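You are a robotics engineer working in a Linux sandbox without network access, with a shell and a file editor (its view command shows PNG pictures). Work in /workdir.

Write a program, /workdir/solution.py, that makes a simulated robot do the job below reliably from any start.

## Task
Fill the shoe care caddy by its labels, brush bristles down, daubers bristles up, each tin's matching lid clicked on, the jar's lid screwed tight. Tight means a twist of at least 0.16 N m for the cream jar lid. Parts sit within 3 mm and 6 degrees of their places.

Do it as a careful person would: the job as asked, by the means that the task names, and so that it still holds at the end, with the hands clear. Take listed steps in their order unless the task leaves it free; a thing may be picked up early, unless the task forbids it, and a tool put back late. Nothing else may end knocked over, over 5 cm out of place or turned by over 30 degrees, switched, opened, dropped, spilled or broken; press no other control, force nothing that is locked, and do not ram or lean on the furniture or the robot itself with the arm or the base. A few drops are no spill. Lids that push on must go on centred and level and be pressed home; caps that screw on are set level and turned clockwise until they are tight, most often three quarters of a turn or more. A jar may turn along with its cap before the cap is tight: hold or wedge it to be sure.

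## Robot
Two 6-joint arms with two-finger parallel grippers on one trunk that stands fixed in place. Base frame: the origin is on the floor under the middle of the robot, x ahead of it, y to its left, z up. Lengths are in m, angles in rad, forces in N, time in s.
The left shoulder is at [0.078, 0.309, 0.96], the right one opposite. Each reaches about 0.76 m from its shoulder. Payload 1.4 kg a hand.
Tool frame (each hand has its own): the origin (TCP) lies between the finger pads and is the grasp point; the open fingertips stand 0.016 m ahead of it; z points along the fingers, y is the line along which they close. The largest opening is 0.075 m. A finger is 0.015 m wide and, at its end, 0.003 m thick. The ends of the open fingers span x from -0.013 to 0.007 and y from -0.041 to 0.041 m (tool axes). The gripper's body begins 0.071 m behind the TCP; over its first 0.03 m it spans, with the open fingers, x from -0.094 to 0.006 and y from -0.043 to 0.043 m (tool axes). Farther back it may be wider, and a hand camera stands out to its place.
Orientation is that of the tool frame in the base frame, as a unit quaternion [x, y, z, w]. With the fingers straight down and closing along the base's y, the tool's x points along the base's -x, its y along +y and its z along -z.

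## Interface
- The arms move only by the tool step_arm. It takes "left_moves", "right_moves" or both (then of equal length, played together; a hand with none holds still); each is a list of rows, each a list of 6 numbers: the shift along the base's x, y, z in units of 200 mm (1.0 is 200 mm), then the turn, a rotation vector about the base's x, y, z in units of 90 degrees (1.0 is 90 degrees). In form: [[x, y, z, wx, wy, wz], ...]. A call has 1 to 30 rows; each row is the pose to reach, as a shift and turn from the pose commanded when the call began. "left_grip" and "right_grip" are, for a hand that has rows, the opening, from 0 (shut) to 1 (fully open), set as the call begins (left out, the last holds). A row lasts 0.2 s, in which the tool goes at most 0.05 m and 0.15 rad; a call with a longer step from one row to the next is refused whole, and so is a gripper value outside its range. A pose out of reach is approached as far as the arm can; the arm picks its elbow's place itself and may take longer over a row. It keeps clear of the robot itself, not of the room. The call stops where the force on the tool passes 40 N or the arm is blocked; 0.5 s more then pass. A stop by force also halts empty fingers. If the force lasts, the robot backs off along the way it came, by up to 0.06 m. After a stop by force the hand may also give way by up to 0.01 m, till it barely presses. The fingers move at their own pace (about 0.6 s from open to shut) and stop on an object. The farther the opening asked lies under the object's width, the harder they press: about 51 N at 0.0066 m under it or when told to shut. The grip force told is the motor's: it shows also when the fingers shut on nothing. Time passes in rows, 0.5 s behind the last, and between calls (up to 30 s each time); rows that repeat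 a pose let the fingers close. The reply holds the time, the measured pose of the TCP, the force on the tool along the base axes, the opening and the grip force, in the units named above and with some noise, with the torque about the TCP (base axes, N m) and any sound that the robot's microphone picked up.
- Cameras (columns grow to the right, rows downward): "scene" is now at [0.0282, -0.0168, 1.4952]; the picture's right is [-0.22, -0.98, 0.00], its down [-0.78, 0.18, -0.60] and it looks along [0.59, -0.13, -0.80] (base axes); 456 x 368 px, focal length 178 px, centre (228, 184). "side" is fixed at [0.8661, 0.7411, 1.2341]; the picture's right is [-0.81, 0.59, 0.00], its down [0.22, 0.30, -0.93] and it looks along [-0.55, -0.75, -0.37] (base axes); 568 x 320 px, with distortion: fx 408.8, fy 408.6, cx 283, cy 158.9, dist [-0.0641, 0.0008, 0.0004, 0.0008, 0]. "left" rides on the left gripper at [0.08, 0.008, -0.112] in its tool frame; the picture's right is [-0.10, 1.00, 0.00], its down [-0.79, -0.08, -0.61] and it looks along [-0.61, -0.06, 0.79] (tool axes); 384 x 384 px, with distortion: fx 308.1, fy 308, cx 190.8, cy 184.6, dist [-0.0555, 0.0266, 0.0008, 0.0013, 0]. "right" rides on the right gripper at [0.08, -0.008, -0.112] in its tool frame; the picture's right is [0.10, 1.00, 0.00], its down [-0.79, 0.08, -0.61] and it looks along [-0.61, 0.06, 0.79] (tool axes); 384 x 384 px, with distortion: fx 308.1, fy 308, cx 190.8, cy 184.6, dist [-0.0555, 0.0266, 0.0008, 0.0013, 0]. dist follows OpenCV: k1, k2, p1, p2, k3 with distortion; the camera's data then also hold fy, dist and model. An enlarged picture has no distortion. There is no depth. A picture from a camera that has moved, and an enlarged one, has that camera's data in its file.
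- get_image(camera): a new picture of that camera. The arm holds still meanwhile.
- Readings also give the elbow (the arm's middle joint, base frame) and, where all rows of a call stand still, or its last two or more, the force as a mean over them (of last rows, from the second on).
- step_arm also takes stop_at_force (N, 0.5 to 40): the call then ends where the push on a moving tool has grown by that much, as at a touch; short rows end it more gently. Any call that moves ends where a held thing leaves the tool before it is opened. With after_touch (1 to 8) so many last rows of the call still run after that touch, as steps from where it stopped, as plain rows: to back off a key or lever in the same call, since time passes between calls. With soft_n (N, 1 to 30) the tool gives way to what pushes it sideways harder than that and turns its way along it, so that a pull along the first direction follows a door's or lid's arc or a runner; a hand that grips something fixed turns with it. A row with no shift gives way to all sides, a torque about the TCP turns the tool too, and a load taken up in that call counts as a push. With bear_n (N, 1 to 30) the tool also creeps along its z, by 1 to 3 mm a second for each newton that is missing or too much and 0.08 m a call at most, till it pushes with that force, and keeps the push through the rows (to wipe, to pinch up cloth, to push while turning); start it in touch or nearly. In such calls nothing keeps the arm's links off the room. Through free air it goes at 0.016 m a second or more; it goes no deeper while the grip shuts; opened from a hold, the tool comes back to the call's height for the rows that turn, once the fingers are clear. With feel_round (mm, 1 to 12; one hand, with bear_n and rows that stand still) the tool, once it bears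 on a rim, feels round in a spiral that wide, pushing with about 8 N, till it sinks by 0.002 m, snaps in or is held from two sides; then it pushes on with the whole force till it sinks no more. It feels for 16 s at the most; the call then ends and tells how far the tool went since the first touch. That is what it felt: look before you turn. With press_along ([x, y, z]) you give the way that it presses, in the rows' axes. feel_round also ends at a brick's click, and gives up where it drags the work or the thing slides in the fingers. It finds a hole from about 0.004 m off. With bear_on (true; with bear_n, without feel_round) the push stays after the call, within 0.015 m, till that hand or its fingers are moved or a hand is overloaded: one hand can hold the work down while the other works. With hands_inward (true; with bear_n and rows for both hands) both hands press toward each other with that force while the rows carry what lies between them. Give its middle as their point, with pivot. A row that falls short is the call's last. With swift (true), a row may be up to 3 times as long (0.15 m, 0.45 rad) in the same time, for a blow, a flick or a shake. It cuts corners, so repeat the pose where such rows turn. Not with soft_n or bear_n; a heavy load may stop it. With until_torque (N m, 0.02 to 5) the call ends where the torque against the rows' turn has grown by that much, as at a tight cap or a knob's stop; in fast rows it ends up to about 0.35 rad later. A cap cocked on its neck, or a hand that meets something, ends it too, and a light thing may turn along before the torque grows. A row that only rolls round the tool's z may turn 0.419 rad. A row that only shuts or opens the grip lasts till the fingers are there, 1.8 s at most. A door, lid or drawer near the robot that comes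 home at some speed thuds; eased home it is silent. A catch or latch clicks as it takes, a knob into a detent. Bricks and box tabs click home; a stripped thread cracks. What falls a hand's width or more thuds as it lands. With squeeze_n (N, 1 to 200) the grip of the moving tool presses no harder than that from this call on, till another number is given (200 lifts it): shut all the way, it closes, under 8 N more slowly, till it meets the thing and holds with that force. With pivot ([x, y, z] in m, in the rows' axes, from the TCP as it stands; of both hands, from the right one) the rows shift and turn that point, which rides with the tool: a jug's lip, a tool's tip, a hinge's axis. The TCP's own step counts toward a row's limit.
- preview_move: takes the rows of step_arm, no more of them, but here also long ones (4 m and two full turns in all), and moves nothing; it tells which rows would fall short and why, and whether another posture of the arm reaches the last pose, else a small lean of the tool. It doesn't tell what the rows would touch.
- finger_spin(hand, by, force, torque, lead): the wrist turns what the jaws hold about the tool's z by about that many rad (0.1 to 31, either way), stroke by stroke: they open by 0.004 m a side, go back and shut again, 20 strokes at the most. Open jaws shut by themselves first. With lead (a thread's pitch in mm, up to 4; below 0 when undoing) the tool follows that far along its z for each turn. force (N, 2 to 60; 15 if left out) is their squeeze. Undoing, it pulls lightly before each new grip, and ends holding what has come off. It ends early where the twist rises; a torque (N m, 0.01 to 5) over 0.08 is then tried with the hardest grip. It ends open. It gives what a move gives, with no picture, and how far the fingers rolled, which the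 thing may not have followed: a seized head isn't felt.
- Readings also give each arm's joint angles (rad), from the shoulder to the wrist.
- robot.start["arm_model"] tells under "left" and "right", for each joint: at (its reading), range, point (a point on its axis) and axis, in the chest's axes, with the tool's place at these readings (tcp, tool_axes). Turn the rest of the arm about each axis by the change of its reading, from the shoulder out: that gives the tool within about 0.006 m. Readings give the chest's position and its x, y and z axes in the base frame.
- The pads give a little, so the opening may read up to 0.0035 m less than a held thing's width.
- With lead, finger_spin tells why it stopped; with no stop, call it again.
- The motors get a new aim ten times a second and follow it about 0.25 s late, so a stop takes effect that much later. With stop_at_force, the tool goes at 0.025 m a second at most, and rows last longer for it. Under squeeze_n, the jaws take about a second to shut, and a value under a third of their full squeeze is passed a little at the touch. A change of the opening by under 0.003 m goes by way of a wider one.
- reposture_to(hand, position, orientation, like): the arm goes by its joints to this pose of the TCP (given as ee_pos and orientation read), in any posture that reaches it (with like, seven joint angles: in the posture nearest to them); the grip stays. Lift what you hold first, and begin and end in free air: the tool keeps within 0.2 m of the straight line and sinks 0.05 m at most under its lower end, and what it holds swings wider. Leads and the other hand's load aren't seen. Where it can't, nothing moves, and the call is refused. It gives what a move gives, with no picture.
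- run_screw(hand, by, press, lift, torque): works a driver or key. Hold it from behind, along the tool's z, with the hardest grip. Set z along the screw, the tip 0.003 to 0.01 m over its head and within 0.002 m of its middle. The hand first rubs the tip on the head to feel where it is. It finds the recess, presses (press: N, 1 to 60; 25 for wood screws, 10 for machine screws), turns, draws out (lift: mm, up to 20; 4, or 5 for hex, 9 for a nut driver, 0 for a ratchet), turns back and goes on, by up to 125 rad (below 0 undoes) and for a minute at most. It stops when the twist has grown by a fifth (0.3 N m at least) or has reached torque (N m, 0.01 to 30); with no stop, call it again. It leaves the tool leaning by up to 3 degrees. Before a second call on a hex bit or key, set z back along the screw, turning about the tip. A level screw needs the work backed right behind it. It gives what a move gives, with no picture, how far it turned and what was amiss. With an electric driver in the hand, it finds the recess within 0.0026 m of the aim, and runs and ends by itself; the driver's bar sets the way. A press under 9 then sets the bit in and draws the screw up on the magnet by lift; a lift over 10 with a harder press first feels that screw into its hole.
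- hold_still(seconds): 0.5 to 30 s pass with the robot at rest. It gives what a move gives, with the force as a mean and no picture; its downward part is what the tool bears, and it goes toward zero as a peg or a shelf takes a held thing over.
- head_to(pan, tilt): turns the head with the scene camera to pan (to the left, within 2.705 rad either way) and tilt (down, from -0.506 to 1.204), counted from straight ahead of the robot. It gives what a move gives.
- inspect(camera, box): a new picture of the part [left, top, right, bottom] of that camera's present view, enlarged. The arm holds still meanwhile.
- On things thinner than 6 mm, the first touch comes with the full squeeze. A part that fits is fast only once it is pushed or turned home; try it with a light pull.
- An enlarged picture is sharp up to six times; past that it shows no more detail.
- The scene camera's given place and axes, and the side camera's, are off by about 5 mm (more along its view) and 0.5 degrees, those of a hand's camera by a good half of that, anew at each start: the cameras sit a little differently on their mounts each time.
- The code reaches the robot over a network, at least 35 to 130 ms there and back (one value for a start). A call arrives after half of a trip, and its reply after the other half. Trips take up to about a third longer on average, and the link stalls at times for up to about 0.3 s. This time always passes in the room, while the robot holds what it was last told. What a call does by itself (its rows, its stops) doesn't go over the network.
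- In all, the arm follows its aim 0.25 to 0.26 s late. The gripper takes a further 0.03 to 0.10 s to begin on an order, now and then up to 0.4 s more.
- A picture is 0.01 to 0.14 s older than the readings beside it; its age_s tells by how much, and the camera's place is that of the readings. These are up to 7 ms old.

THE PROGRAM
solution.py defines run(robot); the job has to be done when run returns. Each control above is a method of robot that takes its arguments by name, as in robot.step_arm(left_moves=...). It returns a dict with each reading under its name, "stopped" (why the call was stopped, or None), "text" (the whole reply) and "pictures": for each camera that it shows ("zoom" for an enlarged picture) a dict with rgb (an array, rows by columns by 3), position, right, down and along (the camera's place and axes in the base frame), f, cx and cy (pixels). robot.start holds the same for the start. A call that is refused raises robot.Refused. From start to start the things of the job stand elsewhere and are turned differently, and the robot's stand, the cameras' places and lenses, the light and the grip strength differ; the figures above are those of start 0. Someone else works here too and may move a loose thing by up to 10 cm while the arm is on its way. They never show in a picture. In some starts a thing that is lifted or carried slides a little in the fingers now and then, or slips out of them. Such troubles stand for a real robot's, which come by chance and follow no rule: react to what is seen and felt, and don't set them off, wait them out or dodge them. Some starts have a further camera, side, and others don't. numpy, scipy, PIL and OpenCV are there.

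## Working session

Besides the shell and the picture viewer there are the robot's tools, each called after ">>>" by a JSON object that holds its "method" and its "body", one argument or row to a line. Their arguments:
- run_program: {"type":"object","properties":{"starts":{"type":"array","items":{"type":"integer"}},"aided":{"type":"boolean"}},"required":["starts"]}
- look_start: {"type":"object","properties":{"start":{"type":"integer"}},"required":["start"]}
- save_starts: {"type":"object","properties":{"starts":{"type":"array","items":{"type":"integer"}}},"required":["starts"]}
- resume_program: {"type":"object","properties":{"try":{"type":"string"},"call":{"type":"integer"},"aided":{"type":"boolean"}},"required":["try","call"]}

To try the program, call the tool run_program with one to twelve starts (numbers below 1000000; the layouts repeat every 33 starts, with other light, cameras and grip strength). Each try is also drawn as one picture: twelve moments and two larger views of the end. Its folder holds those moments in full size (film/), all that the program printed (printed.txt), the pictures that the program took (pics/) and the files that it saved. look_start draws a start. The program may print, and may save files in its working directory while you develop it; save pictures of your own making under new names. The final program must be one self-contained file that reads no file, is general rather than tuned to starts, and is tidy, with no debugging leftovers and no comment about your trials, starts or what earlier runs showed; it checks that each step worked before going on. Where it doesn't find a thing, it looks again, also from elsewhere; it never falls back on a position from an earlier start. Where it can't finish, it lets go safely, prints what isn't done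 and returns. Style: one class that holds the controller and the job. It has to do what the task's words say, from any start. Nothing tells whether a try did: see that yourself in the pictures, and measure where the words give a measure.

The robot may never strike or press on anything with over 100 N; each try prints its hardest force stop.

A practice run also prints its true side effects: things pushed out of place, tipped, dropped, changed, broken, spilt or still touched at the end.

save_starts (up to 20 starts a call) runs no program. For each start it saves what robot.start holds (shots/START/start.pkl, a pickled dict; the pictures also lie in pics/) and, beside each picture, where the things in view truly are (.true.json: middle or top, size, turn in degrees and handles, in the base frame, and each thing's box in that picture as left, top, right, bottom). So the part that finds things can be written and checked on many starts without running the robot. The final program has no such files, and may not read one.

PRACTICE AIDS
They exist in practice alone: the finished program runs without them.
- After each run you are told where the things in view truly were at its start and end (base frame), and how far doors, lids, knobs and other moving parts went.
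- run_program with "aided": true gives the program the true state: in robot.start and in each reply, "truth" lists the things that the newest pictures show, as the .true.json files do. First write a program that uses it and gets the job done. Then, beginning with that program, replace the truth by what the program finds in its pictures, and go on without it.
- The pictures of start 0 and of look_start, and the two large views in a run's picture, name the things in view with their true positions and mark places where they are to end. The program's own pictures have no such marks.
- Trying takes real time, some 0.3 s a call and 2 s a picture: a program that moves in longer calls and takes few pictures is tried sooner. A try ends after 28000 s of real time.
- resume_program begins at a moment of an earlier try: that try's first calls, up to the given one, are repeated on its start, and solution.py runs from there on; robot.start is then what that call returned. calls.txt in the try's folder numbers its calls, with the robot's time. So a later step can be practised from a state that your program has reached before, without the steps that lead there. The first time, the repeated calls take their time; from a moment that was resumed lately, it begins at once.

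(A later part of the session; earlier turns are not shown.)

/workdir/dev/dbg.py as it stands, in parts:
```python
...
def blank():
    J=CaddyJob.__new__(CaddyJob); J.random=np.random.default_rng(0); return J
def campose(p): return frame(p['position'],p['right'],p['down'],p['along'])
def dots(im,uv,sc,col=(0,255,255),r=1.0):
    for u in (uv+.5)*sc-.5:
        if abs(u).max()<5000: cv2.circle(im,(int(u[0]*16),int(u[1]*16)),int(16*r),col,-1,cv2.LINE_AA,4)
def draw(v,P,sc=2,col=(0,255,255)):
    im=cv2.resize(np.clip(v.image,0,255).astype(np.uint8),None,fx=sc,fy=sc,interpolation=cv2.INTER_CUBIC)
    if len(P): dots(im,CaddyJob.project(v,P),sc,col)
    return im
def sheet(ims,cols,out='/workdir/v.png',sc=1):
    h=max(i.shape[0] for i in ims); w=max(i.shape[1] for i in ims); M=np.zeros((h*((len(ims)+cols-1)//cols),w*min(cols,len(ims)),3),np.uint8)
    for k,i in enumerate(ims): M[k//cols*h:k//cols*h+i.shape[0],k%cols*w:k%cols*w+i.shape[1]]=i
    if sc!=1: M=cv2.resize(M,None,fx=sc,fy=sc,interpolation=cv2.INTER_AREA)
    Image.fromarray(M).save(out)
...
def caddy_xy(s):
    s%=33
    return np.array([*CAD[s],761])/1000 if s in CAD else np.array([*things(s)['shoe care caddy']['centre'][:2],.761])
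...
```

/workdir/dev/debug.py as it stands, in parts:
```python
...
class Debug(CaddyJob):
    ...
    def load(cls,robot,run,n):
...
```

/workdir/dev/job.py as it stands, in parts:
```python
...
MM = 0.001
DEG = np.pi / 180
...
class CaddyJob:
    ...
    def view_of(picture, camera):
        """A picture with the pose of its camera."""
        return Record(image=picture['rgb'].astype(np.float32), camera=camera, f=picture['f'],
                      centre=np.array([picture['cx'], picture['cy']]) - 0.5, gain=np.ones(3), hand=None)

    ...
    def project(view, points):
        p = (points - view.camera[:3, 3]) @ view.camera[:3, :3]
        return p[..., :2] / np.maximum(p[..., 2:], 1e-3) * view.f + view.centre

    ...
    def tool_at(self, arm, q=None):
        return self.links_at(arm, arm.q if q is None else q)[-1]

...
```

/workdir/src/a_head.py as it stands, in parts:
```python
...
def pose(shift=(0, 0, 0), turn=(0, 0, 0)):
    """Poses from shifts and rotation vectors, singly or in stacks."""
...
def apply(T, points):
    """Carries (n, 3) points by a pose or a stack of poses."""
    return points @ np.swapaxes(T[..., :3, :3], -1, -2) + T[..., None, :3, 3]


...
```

View /workdir/v.png

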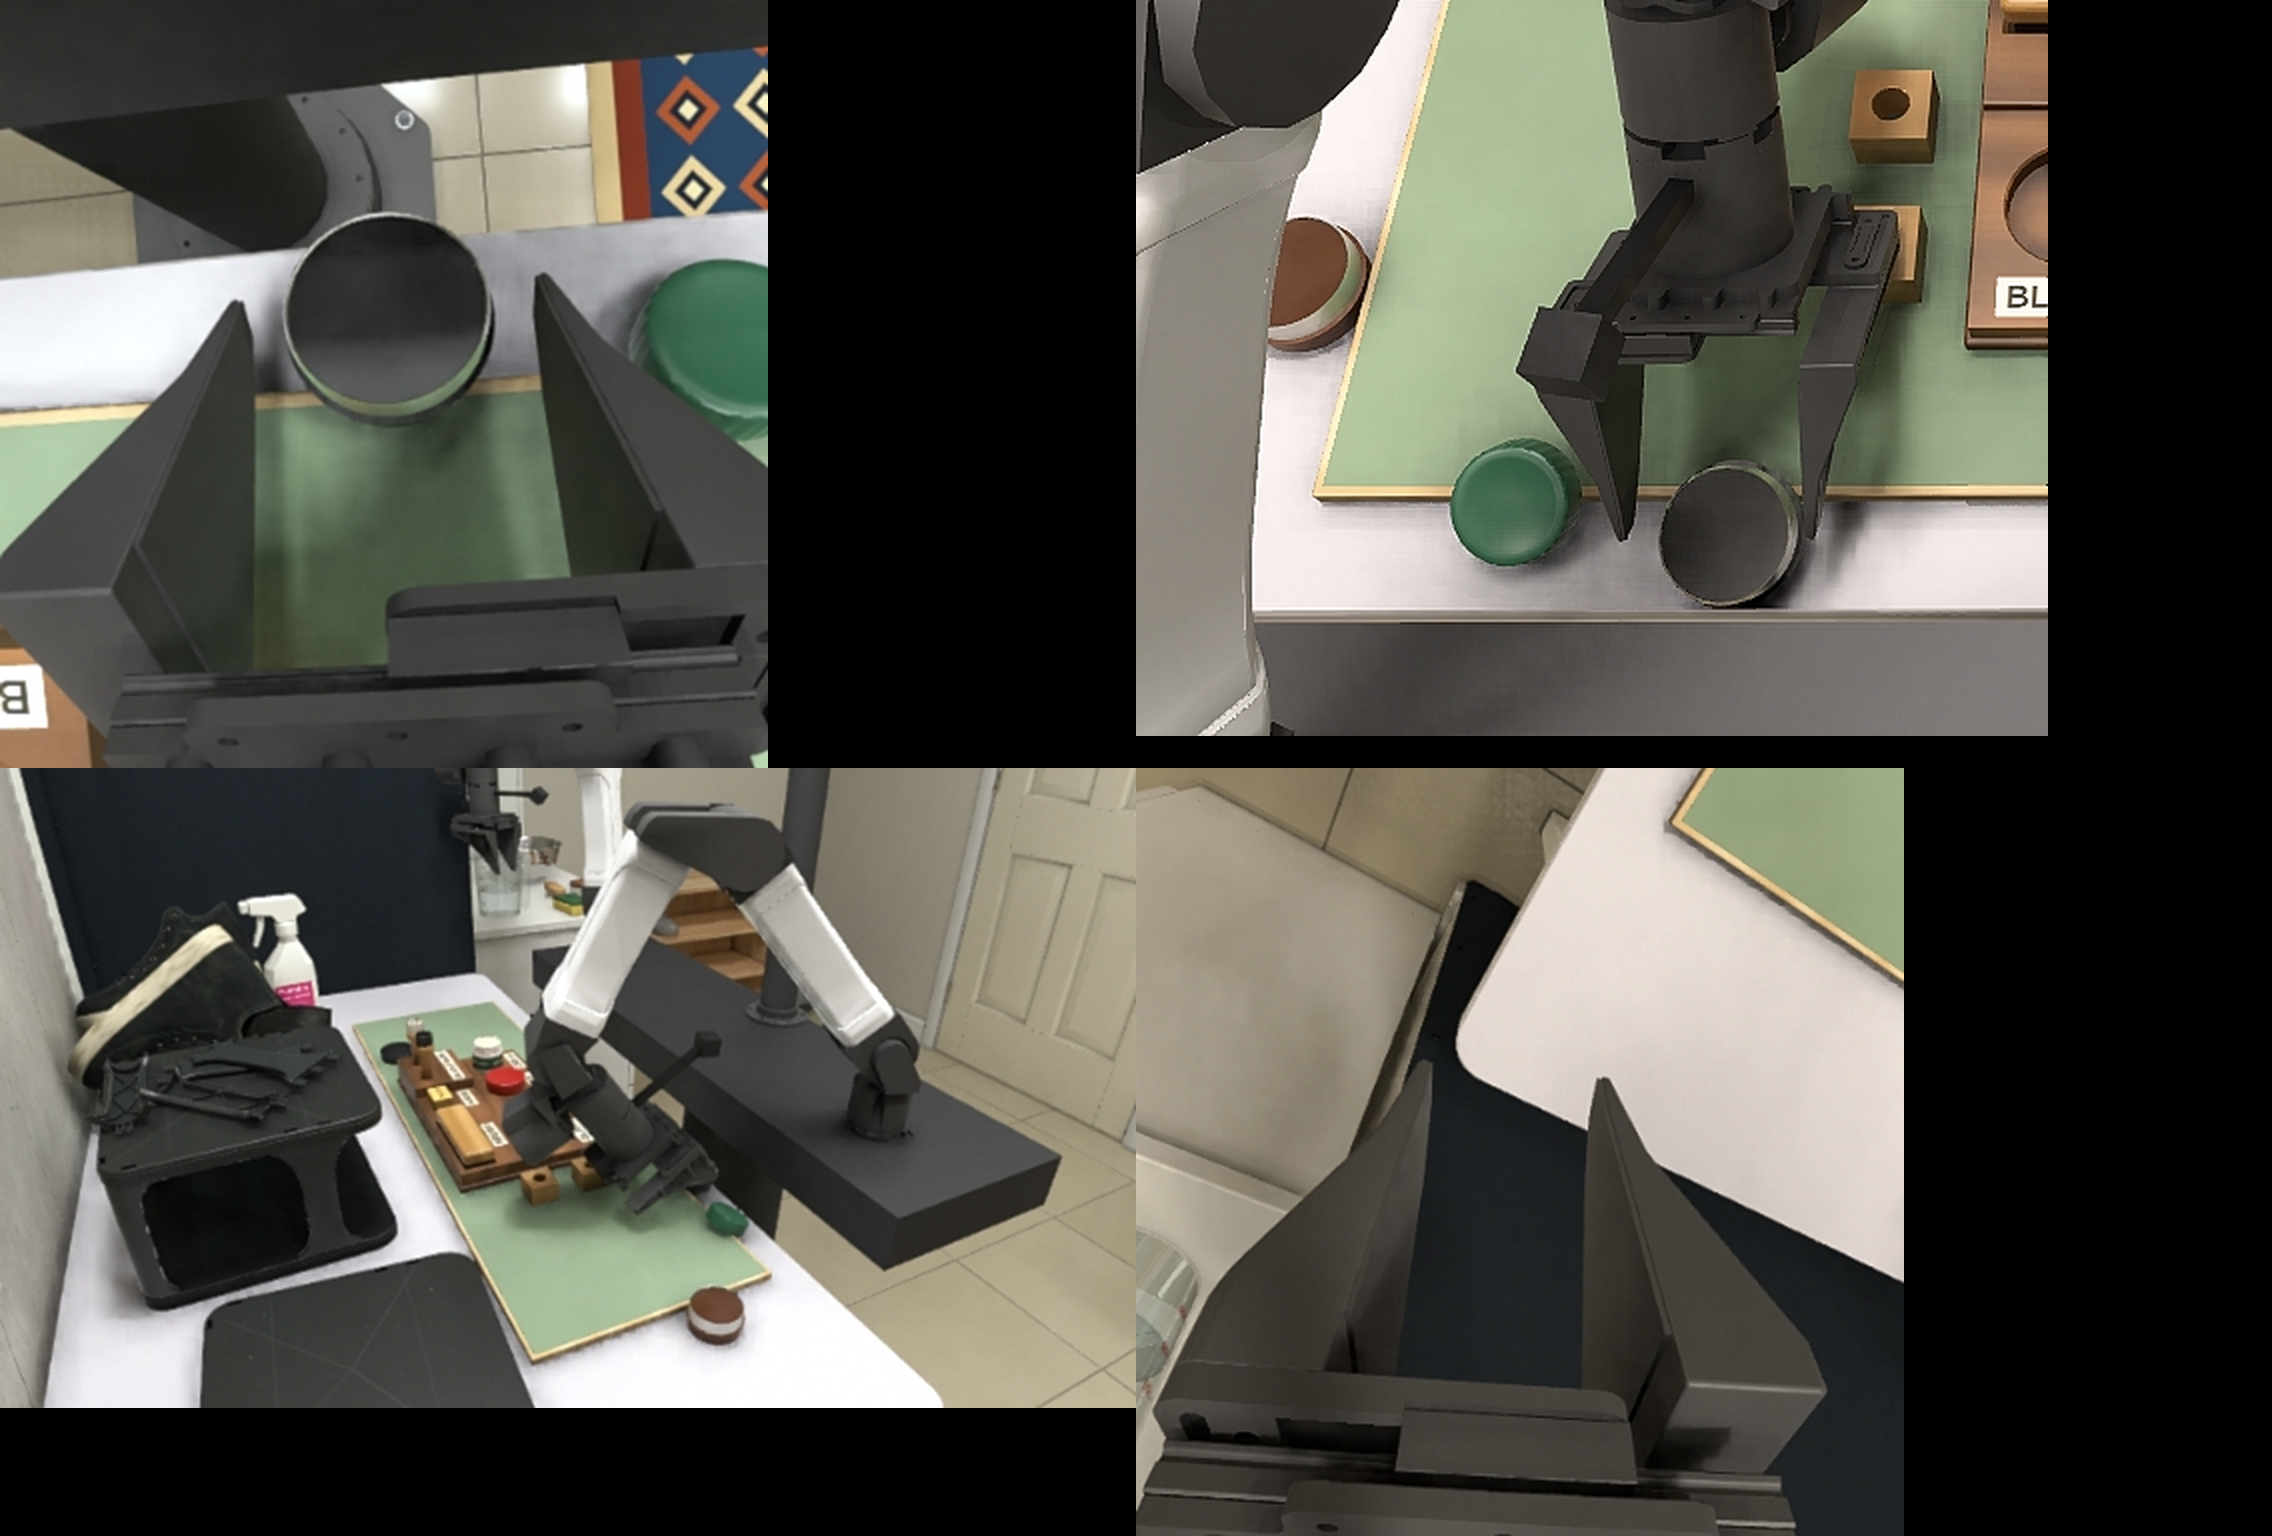

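```bash
cd /workdir && cat > dev/t29.py <<'E'
from dbg import *
J=blank(); vars(J).update(pickle.load(open('/workdir/runs/041_start61/state312.pkl','rb'))); arm=J.arms[0]
q=np.array([19.33,42.6,109.8,64.93,77.16,19.])*DEG; tool=pose([.002,-.0006,-.0006])@J.tool_at(arm,q)
ims=[]
for f,sc,box in (('360_zoom',4,(700,250,1700,1200)),('361_side',10,(2600,1350,3800,2300))):
    m=json.load(open(f'/workdir/runs/042_start61/pics/{f}.json')); m['rgb']=np.array(Image.open(f'/workdir/runs/042_start61/pics/{f}.png').convert('RGB'))
    m.setdefault('f',m.get('fx')); v=J.view_of(m,J.scene.camera if 'zoom' in f else pose(-caddy_xy(61))@campose(m))
    v.image=255*(v.image/255)**.55
    im=draw(v,[],sc)
    for sgn in (-1,1):
        for y,col in ((34,(0,255,255)),(59,(255,255,0))):
            for z in (-54,-71):
                P=np.array([(x,sgn*y,z) for x in (7,-20,-40,-60,-80,-95)])*MM; dots(im,J.project(v,apply(tool,P)),sc,col if z==-54 else (255,0,0),3)
        dots(im,J.project(v,apply(tool,np.array([(0,sgn*34,15.)])*MM)),sc,(0,255,0),3)
    ims.append(im[box[1]:box[3],box[0]:box[2]])
sheet(ims,2,sc=.8)
E
python dev/t29.py
```

```text
(no output)
```

```bash
cd /workdir && ls && wc -l src/*.py
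```

```text
bak
build.py
dev
ed.py
lg.sh
pics
rs.sh
runs
shots
solution.py
src
start0
tab.py
up.py
v.png
v2.png
wrap.py
   209 src/a_head.py
    97 src/a_head2.py
   213 src/b_tables.py
    18 src/c_aaa.py
   206 src/c_vision.py
   243 src/d_survey.py
   277 src/e_arm.py
   222 src/f_plan.py
   371 src/g_job.py
  1856 total
```

```bash
cd /workdir && cat src/a_head.py src/a_head2.py
```

```text
"""Fills the shoe care caddy by its labels and closes the tins and the jar.

All poses are 4 x 4 matrices in the caddy's frame: origin on the work board under the
caddy's middle, x away from the robot, y to its left, z up. Tables are in millimetres.
"""
from types import SimpleNamespace as Record

import cv2
import numpy as np
from scipy.spatial.transform import Rotation

MM = 0.001
DEG = np.pi / 180
X, Y, Z = np.eye(3)


# ---------------------------------------------------------------- geometry

def pose(shift=(0, 0, 0), turn=(0, 0, 0)):
    """Poses from shifts and rotation vectors, singly or in stacks."""
    shift, turn = np.broadcast_arrays(np.asarray(shift, float), np.asarray(turn, float))
    T = np.zeros(shift.shape[:-1] + (4, 4))
    T[..., :3, :3] = Rotation.from_rotvec(turn.reshape(-1, 3).copy()).as_matrix().reshape(T[..., :3, :3].shape)
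    T[..., :3, 3] = shift
    T[..., 3, 3] = 1
    return T


def spin(axis, angle):
    return pose(turn=np.asarray(angle, float)[..., None] * axis)


def inv(T):
    out = T.copy()
    out[..., :3, :3] = np.swapaxes(T[..., :3, :3], -1, -2)
    out[..., :3, 3] = -np.einsum('...ji,...j->...i', T[..., :3, :3], T[..., :3, 3])
    return out


def apply(T, points):
    """Carries (n, 3) points by a pose or a stack of poses."""
    return points @ np.swapaxes(T[..., :3, :3], -1, -2) + T[..., None, :3, 3]


def gap(A, B):
    """Shift and rotation vector that lead from pose A to pose B."""
    R = B[..., :3, :3] @ np.swapaxes(A[..., :3, :3], -1, -2)
    turn = Rotation.from_matrix(R.reshape(-1, 3, 3)).as_rotvec().reshape(R.shape[:-1])
    return np.concatenate([B[..., :3, 3] - A[..., :3, 3], turn], -1)


def moved(T, step):
    """The pose after a shift and a turn about its own origin; undoes gap."""
    step = np.asarray(step, float)
    out = pose(turn=step[..., 3:]) @ T
    out[..., :3, 3] = T[..., :3, 3] + step[..., :3]
    return out


def raised(T, height):
    return pose(np.asarray(height, float)[..., None] * Z) @ T


def frame(origin, *axes):
    """The pose whose axes come nearest to the given ones."""
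    u, _, vt = np.linalg.svd(np.column_stack(axes))
    T = pose(origin)
    T[:3, :3] = u @ vt
    return T


def norm(v):
    return np.linalg.norm(v, axis=-1)


def unit(v):
    return v / (norm(v)[..., None] + 1e-12)


def alike(A, B, shift, turn):
    """Whether two poses differ by less than this shift and this turn."""
    step = gap(A, B)
    return bool(norm(step[:3]) < shift and norm(step[3:]) < turn)


def slope(T):
    """Angle between a pose's z and the vertical."""
    return np.arccos(np.clip(T[..., 2, 2], -1, 1))


def box_distance(points, boxes):
    """Signed distance to the nearest of some boxes (x0, x1, y0, y1, z0, z1)."""
    best = np.full(points.shape[:-1], np.inf)
    for box in boxes:
        d = np.maximum(box[::2] - points, points - box[1::2])
        best = np.minimum(best, norm(np.maximum(d, 0)) + np.minimum(d.max(-1), 0))
    return best


# ---------------------------------------------------------------- outlines and shapes

def contour(corners, paints, closed=True, spacing=4.0, normal=Z):
    """Edge points along a polygon; its inside lies to the left, seen against the normal."""
    corners = np.array(corners, float)
    ends = np.roll(corners, -1, 0) if closed else corners[1:]
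    points, tangents = [], []
    for a, b in zip(corners, ends):
        n = max(1, round(norm(b - a) / spacing))
        points += [a + (b - a) * (k + 0.5) / n for k in range(n)]
        tangents += [unit(b - a)] * n
    return Record(points=np.array(points) * MM, tangents=np.array(tangents), outward=np.cross(tangents, normal),
                  paints=np.tile([PAINTS.index(p) for p in paints], (len(points), 1)))


def rectangle(x0, x1, y0, y1, z):
    return [(x0, y0, z), (x1, y0, z), (x1, y1, z), (x0, y1, z)]


def circle(x, y, z, radius, n=32):
    radius /= np.cos(np.pi / n)
    return [(x + radius * np.cos(a), y + radius * np.sin(a), z) for a in np.arange(n) * 2 * np.pi / n]


def joined(records):
    return Record(**{key: np.concatenate([vars(r)[key] for r in records]) for key in vars(records[0])})


def picked(record, index):
    return Record(**{key: value[index] for key, value in vars(record).items()})


def carried(T, edges):
    R = T[:3, :3].T
    return Record(points=apply(T, edges.points), tangents=edges.tangents @ R, outward=edges.outward @ R,
                  paints=edges.paints)


def loft(profile, core=(0, 0)):
    """A solid whose profile (radius, height, paint from there on) is swept round a rectangular core."""
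    r, z = np.array([row[:2] for row in profile], float).T * MM
    paints = np.array([PAINTS.index(row[2]) for row in profile[:-1]])
    core = np.array(core) * MM
    if core.any():
        anchors, angles = [], []
        corners = core * [(1, 1), (-1, 1), (-1, -1), (1, -1)]
        for k, (a, b) in enumerate(zip(corners, np.roll(corners, -1, 0))):
            n = round(norm(b - a) / 0.004)
            anchors += [a] * 5 + [a + (b - a) * (i + 0.5) / n for i in range(n)]
            angles += list(k + np.linspace(0, 1, 5)) + [k + 1] * n
        anchors, angles = np.array(anchors), np.array(angles) * np.pi / 2
    else:
        n = 56 if r.max() > 0.015 else 28
        anchors, angles = np.zeros((n, 2)), np.arange(n) * 2 * np.pi / n
    radial = np.column_stack([np.cos(angles), np.sin(angles), 0 * angles])
    anchors = np.column_stack([anchors, 0 * angles]) * (r > 0)[:, None, None]
    points = anchors + r[:, None, None] * radial + z[:, None, None] * Z
    dr, dz = unit(np.column_stack([np.diff(r), np.diff(z)])).T
    normals = dz[:, None, None] * radial - dr[:, None, None] * Z

    step = np.roll(points, -1, 1) - points
    area = norm(np.cross(points[1:] - points[:-1], step[1:] + step[:-1])).ravel()
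    draw = np.searchsorted(np.cumsum(area), (np.arange(400) + 0.5) / 400 * area.sum())
    i, j = np.unravel_index(draw, normals.shape[:2])
    t = 0.1 + 0.8 * (np.arange(400) * 0.618 % 1)[:, None]
    t = np.where(r[i, None] == 0, np.sqrt(t), np.where(r[i + 1, None] == 0, 1 - np.sqrt(t), t))
    skin = Record(points=points[i, j] * (1 - t) + points[i + 1, j] * t, normals=normals[i, j], paints=paints[i])

    convex = dr[:-1] * dz[1:] - dz[:-1] * dr[1:] > 1e-3
    slabs = [(min(r[k], r[k + 1]), z[k], z[k + 1]) for k in range(len(dz)) if z[k + 1] - z[k] > 0.9 * MM]
    return Record(points=points, normals=normals, tangents=np.cross(Z, radial), paints=paints, convex=convex,
                  skin=skin, hull=points[1:-1][convex][:, ::2].reshape(-1, 3), slabs=slabs, core=core,
                  half=core + r.max(), height=z.max(), round=not core.any())


def shape_distance(shape, T, points):
    """Signed distance from points to a lofted solid at pose T."""
    p = (points - T[:3, 3]) @ T[:3, :3]
    reach = norm(np.maximum(abs(p[..., :2]) - shape.core, 0))
    best = np.full(reach.shape, np.inf)
    for radius, low, high in shape.slabs:
        a, b = reach - radius, np.maximum(low - p[..., 2], p[..., 2] - high)
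        best = np.minimum(best, np.hypot(np.maximum(a, 0), np.maximum(b, 0)) + np.minimum(np.maximum(a, b), 0))
    return best


def outline(shape, T, eye):
    """The silhouette and the paint borders that a lofted solid shows to an eye."""
    P, N, paints = shape.points, shape.normals, shape.paints
    facing = (N * (apply(inv(T), eye[None]) - P[:-1])).sum(-1)
    below, above = facing[:-1] > 0, facing[1:] > 0
    i, j = np.nonzero((below != above) & shape.convex[:, None])
    found = [Record(points=P[i + 1, j], tangents=shape.tangents[j], outward=N[i, j] + N[i + 1, j],
                    paints=np.column_stack([paints[i + above[i, j]], 0 * i]))]
    i, j = np.nonzero(below & above & (paints[:-1] != paints[1:])[:, None])
    found.append(Record(points=P[i + 1, j], tangents=shape.tangents[j], outward=unit(P[i + 2, j] - P[i + 1, j]),
                        paints=np.column_stack([paints[i], paints[i + 1]])))
    for i, j in zip(*np.nonzero(facing * np.roll(facing, -1, 1) < 0)):
        k = (j + 1) % P.shape[1]
        t = facing[i, j] / (facing[i, j] - facing[i, k])
        a, b = P[i:i + 2, j] * (1 - t) + P[i:i + 2, k] * t
        n = int(norm(b - a) / 0.0025)
        if n:
            found.append(Record(points=a + (b - a) * (np.arange(n)[:, None] + 0.5) / n,
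                                tangents=np.tile(unit(b - a), (n, 1)), outward=np.tile(N[i, j], (n, 1)),
                                paints=np.tile([paints[i], 0], (n, 1))))
    edges = joined(found)
    return carried(T, picked(edges, edges.paints[:, 0] > 0))


# ---------------------------------------------------------------- the robot

JOINT_LOW = np.array([-2.58, -1.536, 0.42, -1.536, 0.035, -2.059]) + 0.04
JOINT_HIGH = np.array([2.58, 2.059, 3.054, 1.536, 3.107, 2.059]) - 0.04
JOINT_MIDDLE = np.array([0.3, 0.6, 1.3, 0.9, np.pi / 2, 0])
UPPER_ARM, FOREARM, FOREARM_RISE = 0.264, 0.245, 0.06
TRUNK = np.array([(-0.3, 0.182, -0.44, 0.44, 0.8, 0.928), (0.0, 0.12, 0.24, 0.36, 0.8, 1.02),
                  (0.0, 0.12, -0.36, -0.24, 0.8, 1.02), (-0.06, 0.06, -0.06, 0.06, 0.8, 1.6)])
FINGERS_DOWN = spin(Y, np.pi)
FULL_OPENING = 75.2 * MM
# How far into the margins below a grasp may go when there is no other, and how far one stroke turns a cap.
GRAZE = 5 * MM
STROKE = 150 * DEG
# The push (N) that keeps the jar from turning in its pocket, and the twist (N m) beyond the wrist's drag that is tight.
JAR_PRESS = 30.0
TIGHT_TWIST = 0.21

# How far a joint sags from its aim, how far the aim must lead it against friction, and half its gear's play.
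SAG = np.array([0, 0.2, 0.2, 0.05, 0, 0]) * DEG
FRICTION_LEAD = np.array([0.35, 1.2, 0.7, 0.55, 0.65, 0.55]) * DEG
PLAY = 0.2 * DEG
STIFFNESS = np.array([80, 85, 95, 25, 13, 10])
# A one-row kick moves a joint by a share of what it exceeds a threshold by, with some scatter.
KICK_THRESHOLD = np.array([0.8, 2.0, 1.6, 0.85, 1.25, 1.1]) * DEG
KICK_SHARE = np.array([0.35, 0.5, 0.65, 0.55, 0.5, 0.4])
KICK_SCATTER = np.array([0.08, 0.08, 0.12, 0.05, 0.03, 0.05]) * DEG
JOINT_CHOICES = np.arange(1, 64)[:, None] >> np.arange(6) & 1

# An arm's errors: joint zeros, joint gains, gear play, the arm's stand, and a rest that holds only nearby.
ERROR_MEAN = np.r_[np.zeros(12), np.array([0.2, 0.08, 0.05, 0.12, 0.12, 0.2]) * DEG, np.zeros(12)]
ERROR_SPREAD = np.r_[np.array([1.0, 1.0, 1.2, 2.5, 2.5, 2.5]) * DEG, [0.003, 0.005, 0.005, 0.012, 0.012, 0.004],
                     [0.08 * DEG] * 6, [10 * MM] * 3, [0.8 * DEG] * 3, [0.7 * MM] * 3, [0.18 * DEG] * 3]

# The finger's silhouette in the hand camera: tool x, distance outside the pad, tool z.
FINGER_OUTLINE = [(7, 23.4, -54.2), (7, 6.7, -14.3), (7, 1.8, 12.8), (4.8, 0, 15.1), (-8, 0, 14.1), (-40.5, 0, -33.3)]
NIP = np.array([-0.5, 0, 11]) * MM

# Balls (x, y, z, radius) round a shut finger and round the gripper's body, each with a margin.
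FINGER_BALLS = np.array([(x, thick / 2, z, thick / 2 + margin) for z, thick, margin, back in (
    (14, 2.5, 1.2, -7), (10, 3, 1.5, -9), (6, 3.7, 1.8, -12), (2, 4.5, 2, -15), (-2.5, 5.5, 2, -18), (-7, 6.7, 2, -21),
    (-12, 8.3, 2.5, -24.5), (-17, 10, 2.5, -28), (-23, 12, 3, -32), (-30, 14, 3, -38), (-38, 17, 3, -44),
    (-47, 21, 3, -50), (-58, 25, 3, -59)) for x in np.linspace(back, 7 - thick / 2, 3)]) * MM
BODY_BALLS = np.array([(x, y, -82, 16) for x in (-85, -58, -30, -3) for y in (-34, 0, 34)]
                      + [(-44, 0, -118, 35), (-44, 0, -155, 35), (10, 0, -122, 12), (34, 0, -119, 11),
                         (56, 0, -116, 11), (80, 0, -112, 24)]) * MM
WRIST_BALLS = np.array([(0, 0, 0, 45), (35, 0, 55, 40), (74, 0, 0, 38), (74, 0, 55, 38)]) * MM
FOREARM_BALLS = np.array([(120, 0, 60, 40), (185, 0, 60, 40)]) * MM


def links(side, q):
    """Shoulder, elbow, wrist, hand and tool of an arm, from its stand, for joint angles or stacks of them."""
    shoulder = spin(Z, -side * q[..., 0]) @ pose(0.02 * X, q[..., 1:2] * Y)
    elbow = shoulder @ pose(UPPER_ARM * Z, (q[..., 2:3] - np.pi / 2) * Y)
    wrist = elbow @ pose(FOREARM * X + FOREARM_RISE * Z, q[..., 3:4] * Y)
    hand = wrist @ pose(0.074 * X, side * (q[..., 4:5] - np.pi / 2) * Z)
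    tool = hand @ spin(X, -side * q[..., 5]) @ pose((0.1663, 0, -0.044), np.pi / 2 * Y)
    return shoulder, elbow, wrist, hand, tool


def joints(side, tool):
    """Joint angles for tool poses given from the arm's stand; NaN where out of reach."""
    hand = tool[..., :3, 3] - 0.044 * tool[..., :3, 0] - 0.1663 * tool[..., :3, 2]
    azimuth = np.arctan2(hand[..., 1], hand[..., 0])
    M = spin(Z, -azimuth) @ tool @ spin(Y, -np.pi / 2)
    pitch = np.arctan2(-M[..., 2, 0], M[..., 0, 0])
    out = norm(hand[..., :2]) - 0.02 - 0.074 * np.cos(pitch)
    up = hand[..., 2] + 0.074 * np.sin(pitch)
    forearm = np.hypot(FOREARM, FOREARM_RISE)
    cosine = (out ** 2 + up ** 2 - UPPER_ARM ** 2 - forearm ** 2) / (2 * UPPER_ARM * forearm)
    bend = np.arccos(np.where(abs(cosine) <= 1, cosine, np.nan))
    lean = np.arctan2(out, up) - np.arctan2(forearm * np.sin(bend), UPPER_ARM + forearm * np.cos(bend))
    elbow = bend + np.arctan2(FOREARM_RISE, FOREARM)
    return np.stack([-side * azimuth, lean, elbow, pitch - lean - elbow + np.pi / 2,
                     np.pi / 2 + side * np.arcsin(np.clip(M[..., 1, 0], -1, 1)),
                     -side * np.arctan2(-M[..., 1, 2], M[..., 1, 1])], -1)


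def jacobian(side, q, hold):
    """How a frame on the tool shifts and turns with each joint, in the stand's axes."""
    frames = links(side, q + np.vstack([np.zeros(6), 1e-5 * np.eye(6)]))[-1] @ hold
    return gap(frames[0], frames[1:]).T / 1e-5


def burden(q):
    """By what factor each joint's friction grows with the weight that it carries."""
    elbow, wrist, hand = (norm(link[..., :2, 3]) for link in links(1, q)[1:4])
    factor = np.ones(q.shape)
    factor[..., 1] = 0.15 + elbow + wrist + hand
    factor[..., 3] += abs(hand - wrist) / 0.074
    return factor


def joint_room(q):
    """The least distance of any joint from its limits; negative when out of reach."""
    return np.nan_to_num(np.minimum(q - JOINT_LOW, JOINT_HIGH - q).min(-1), nan=-1.0)
```

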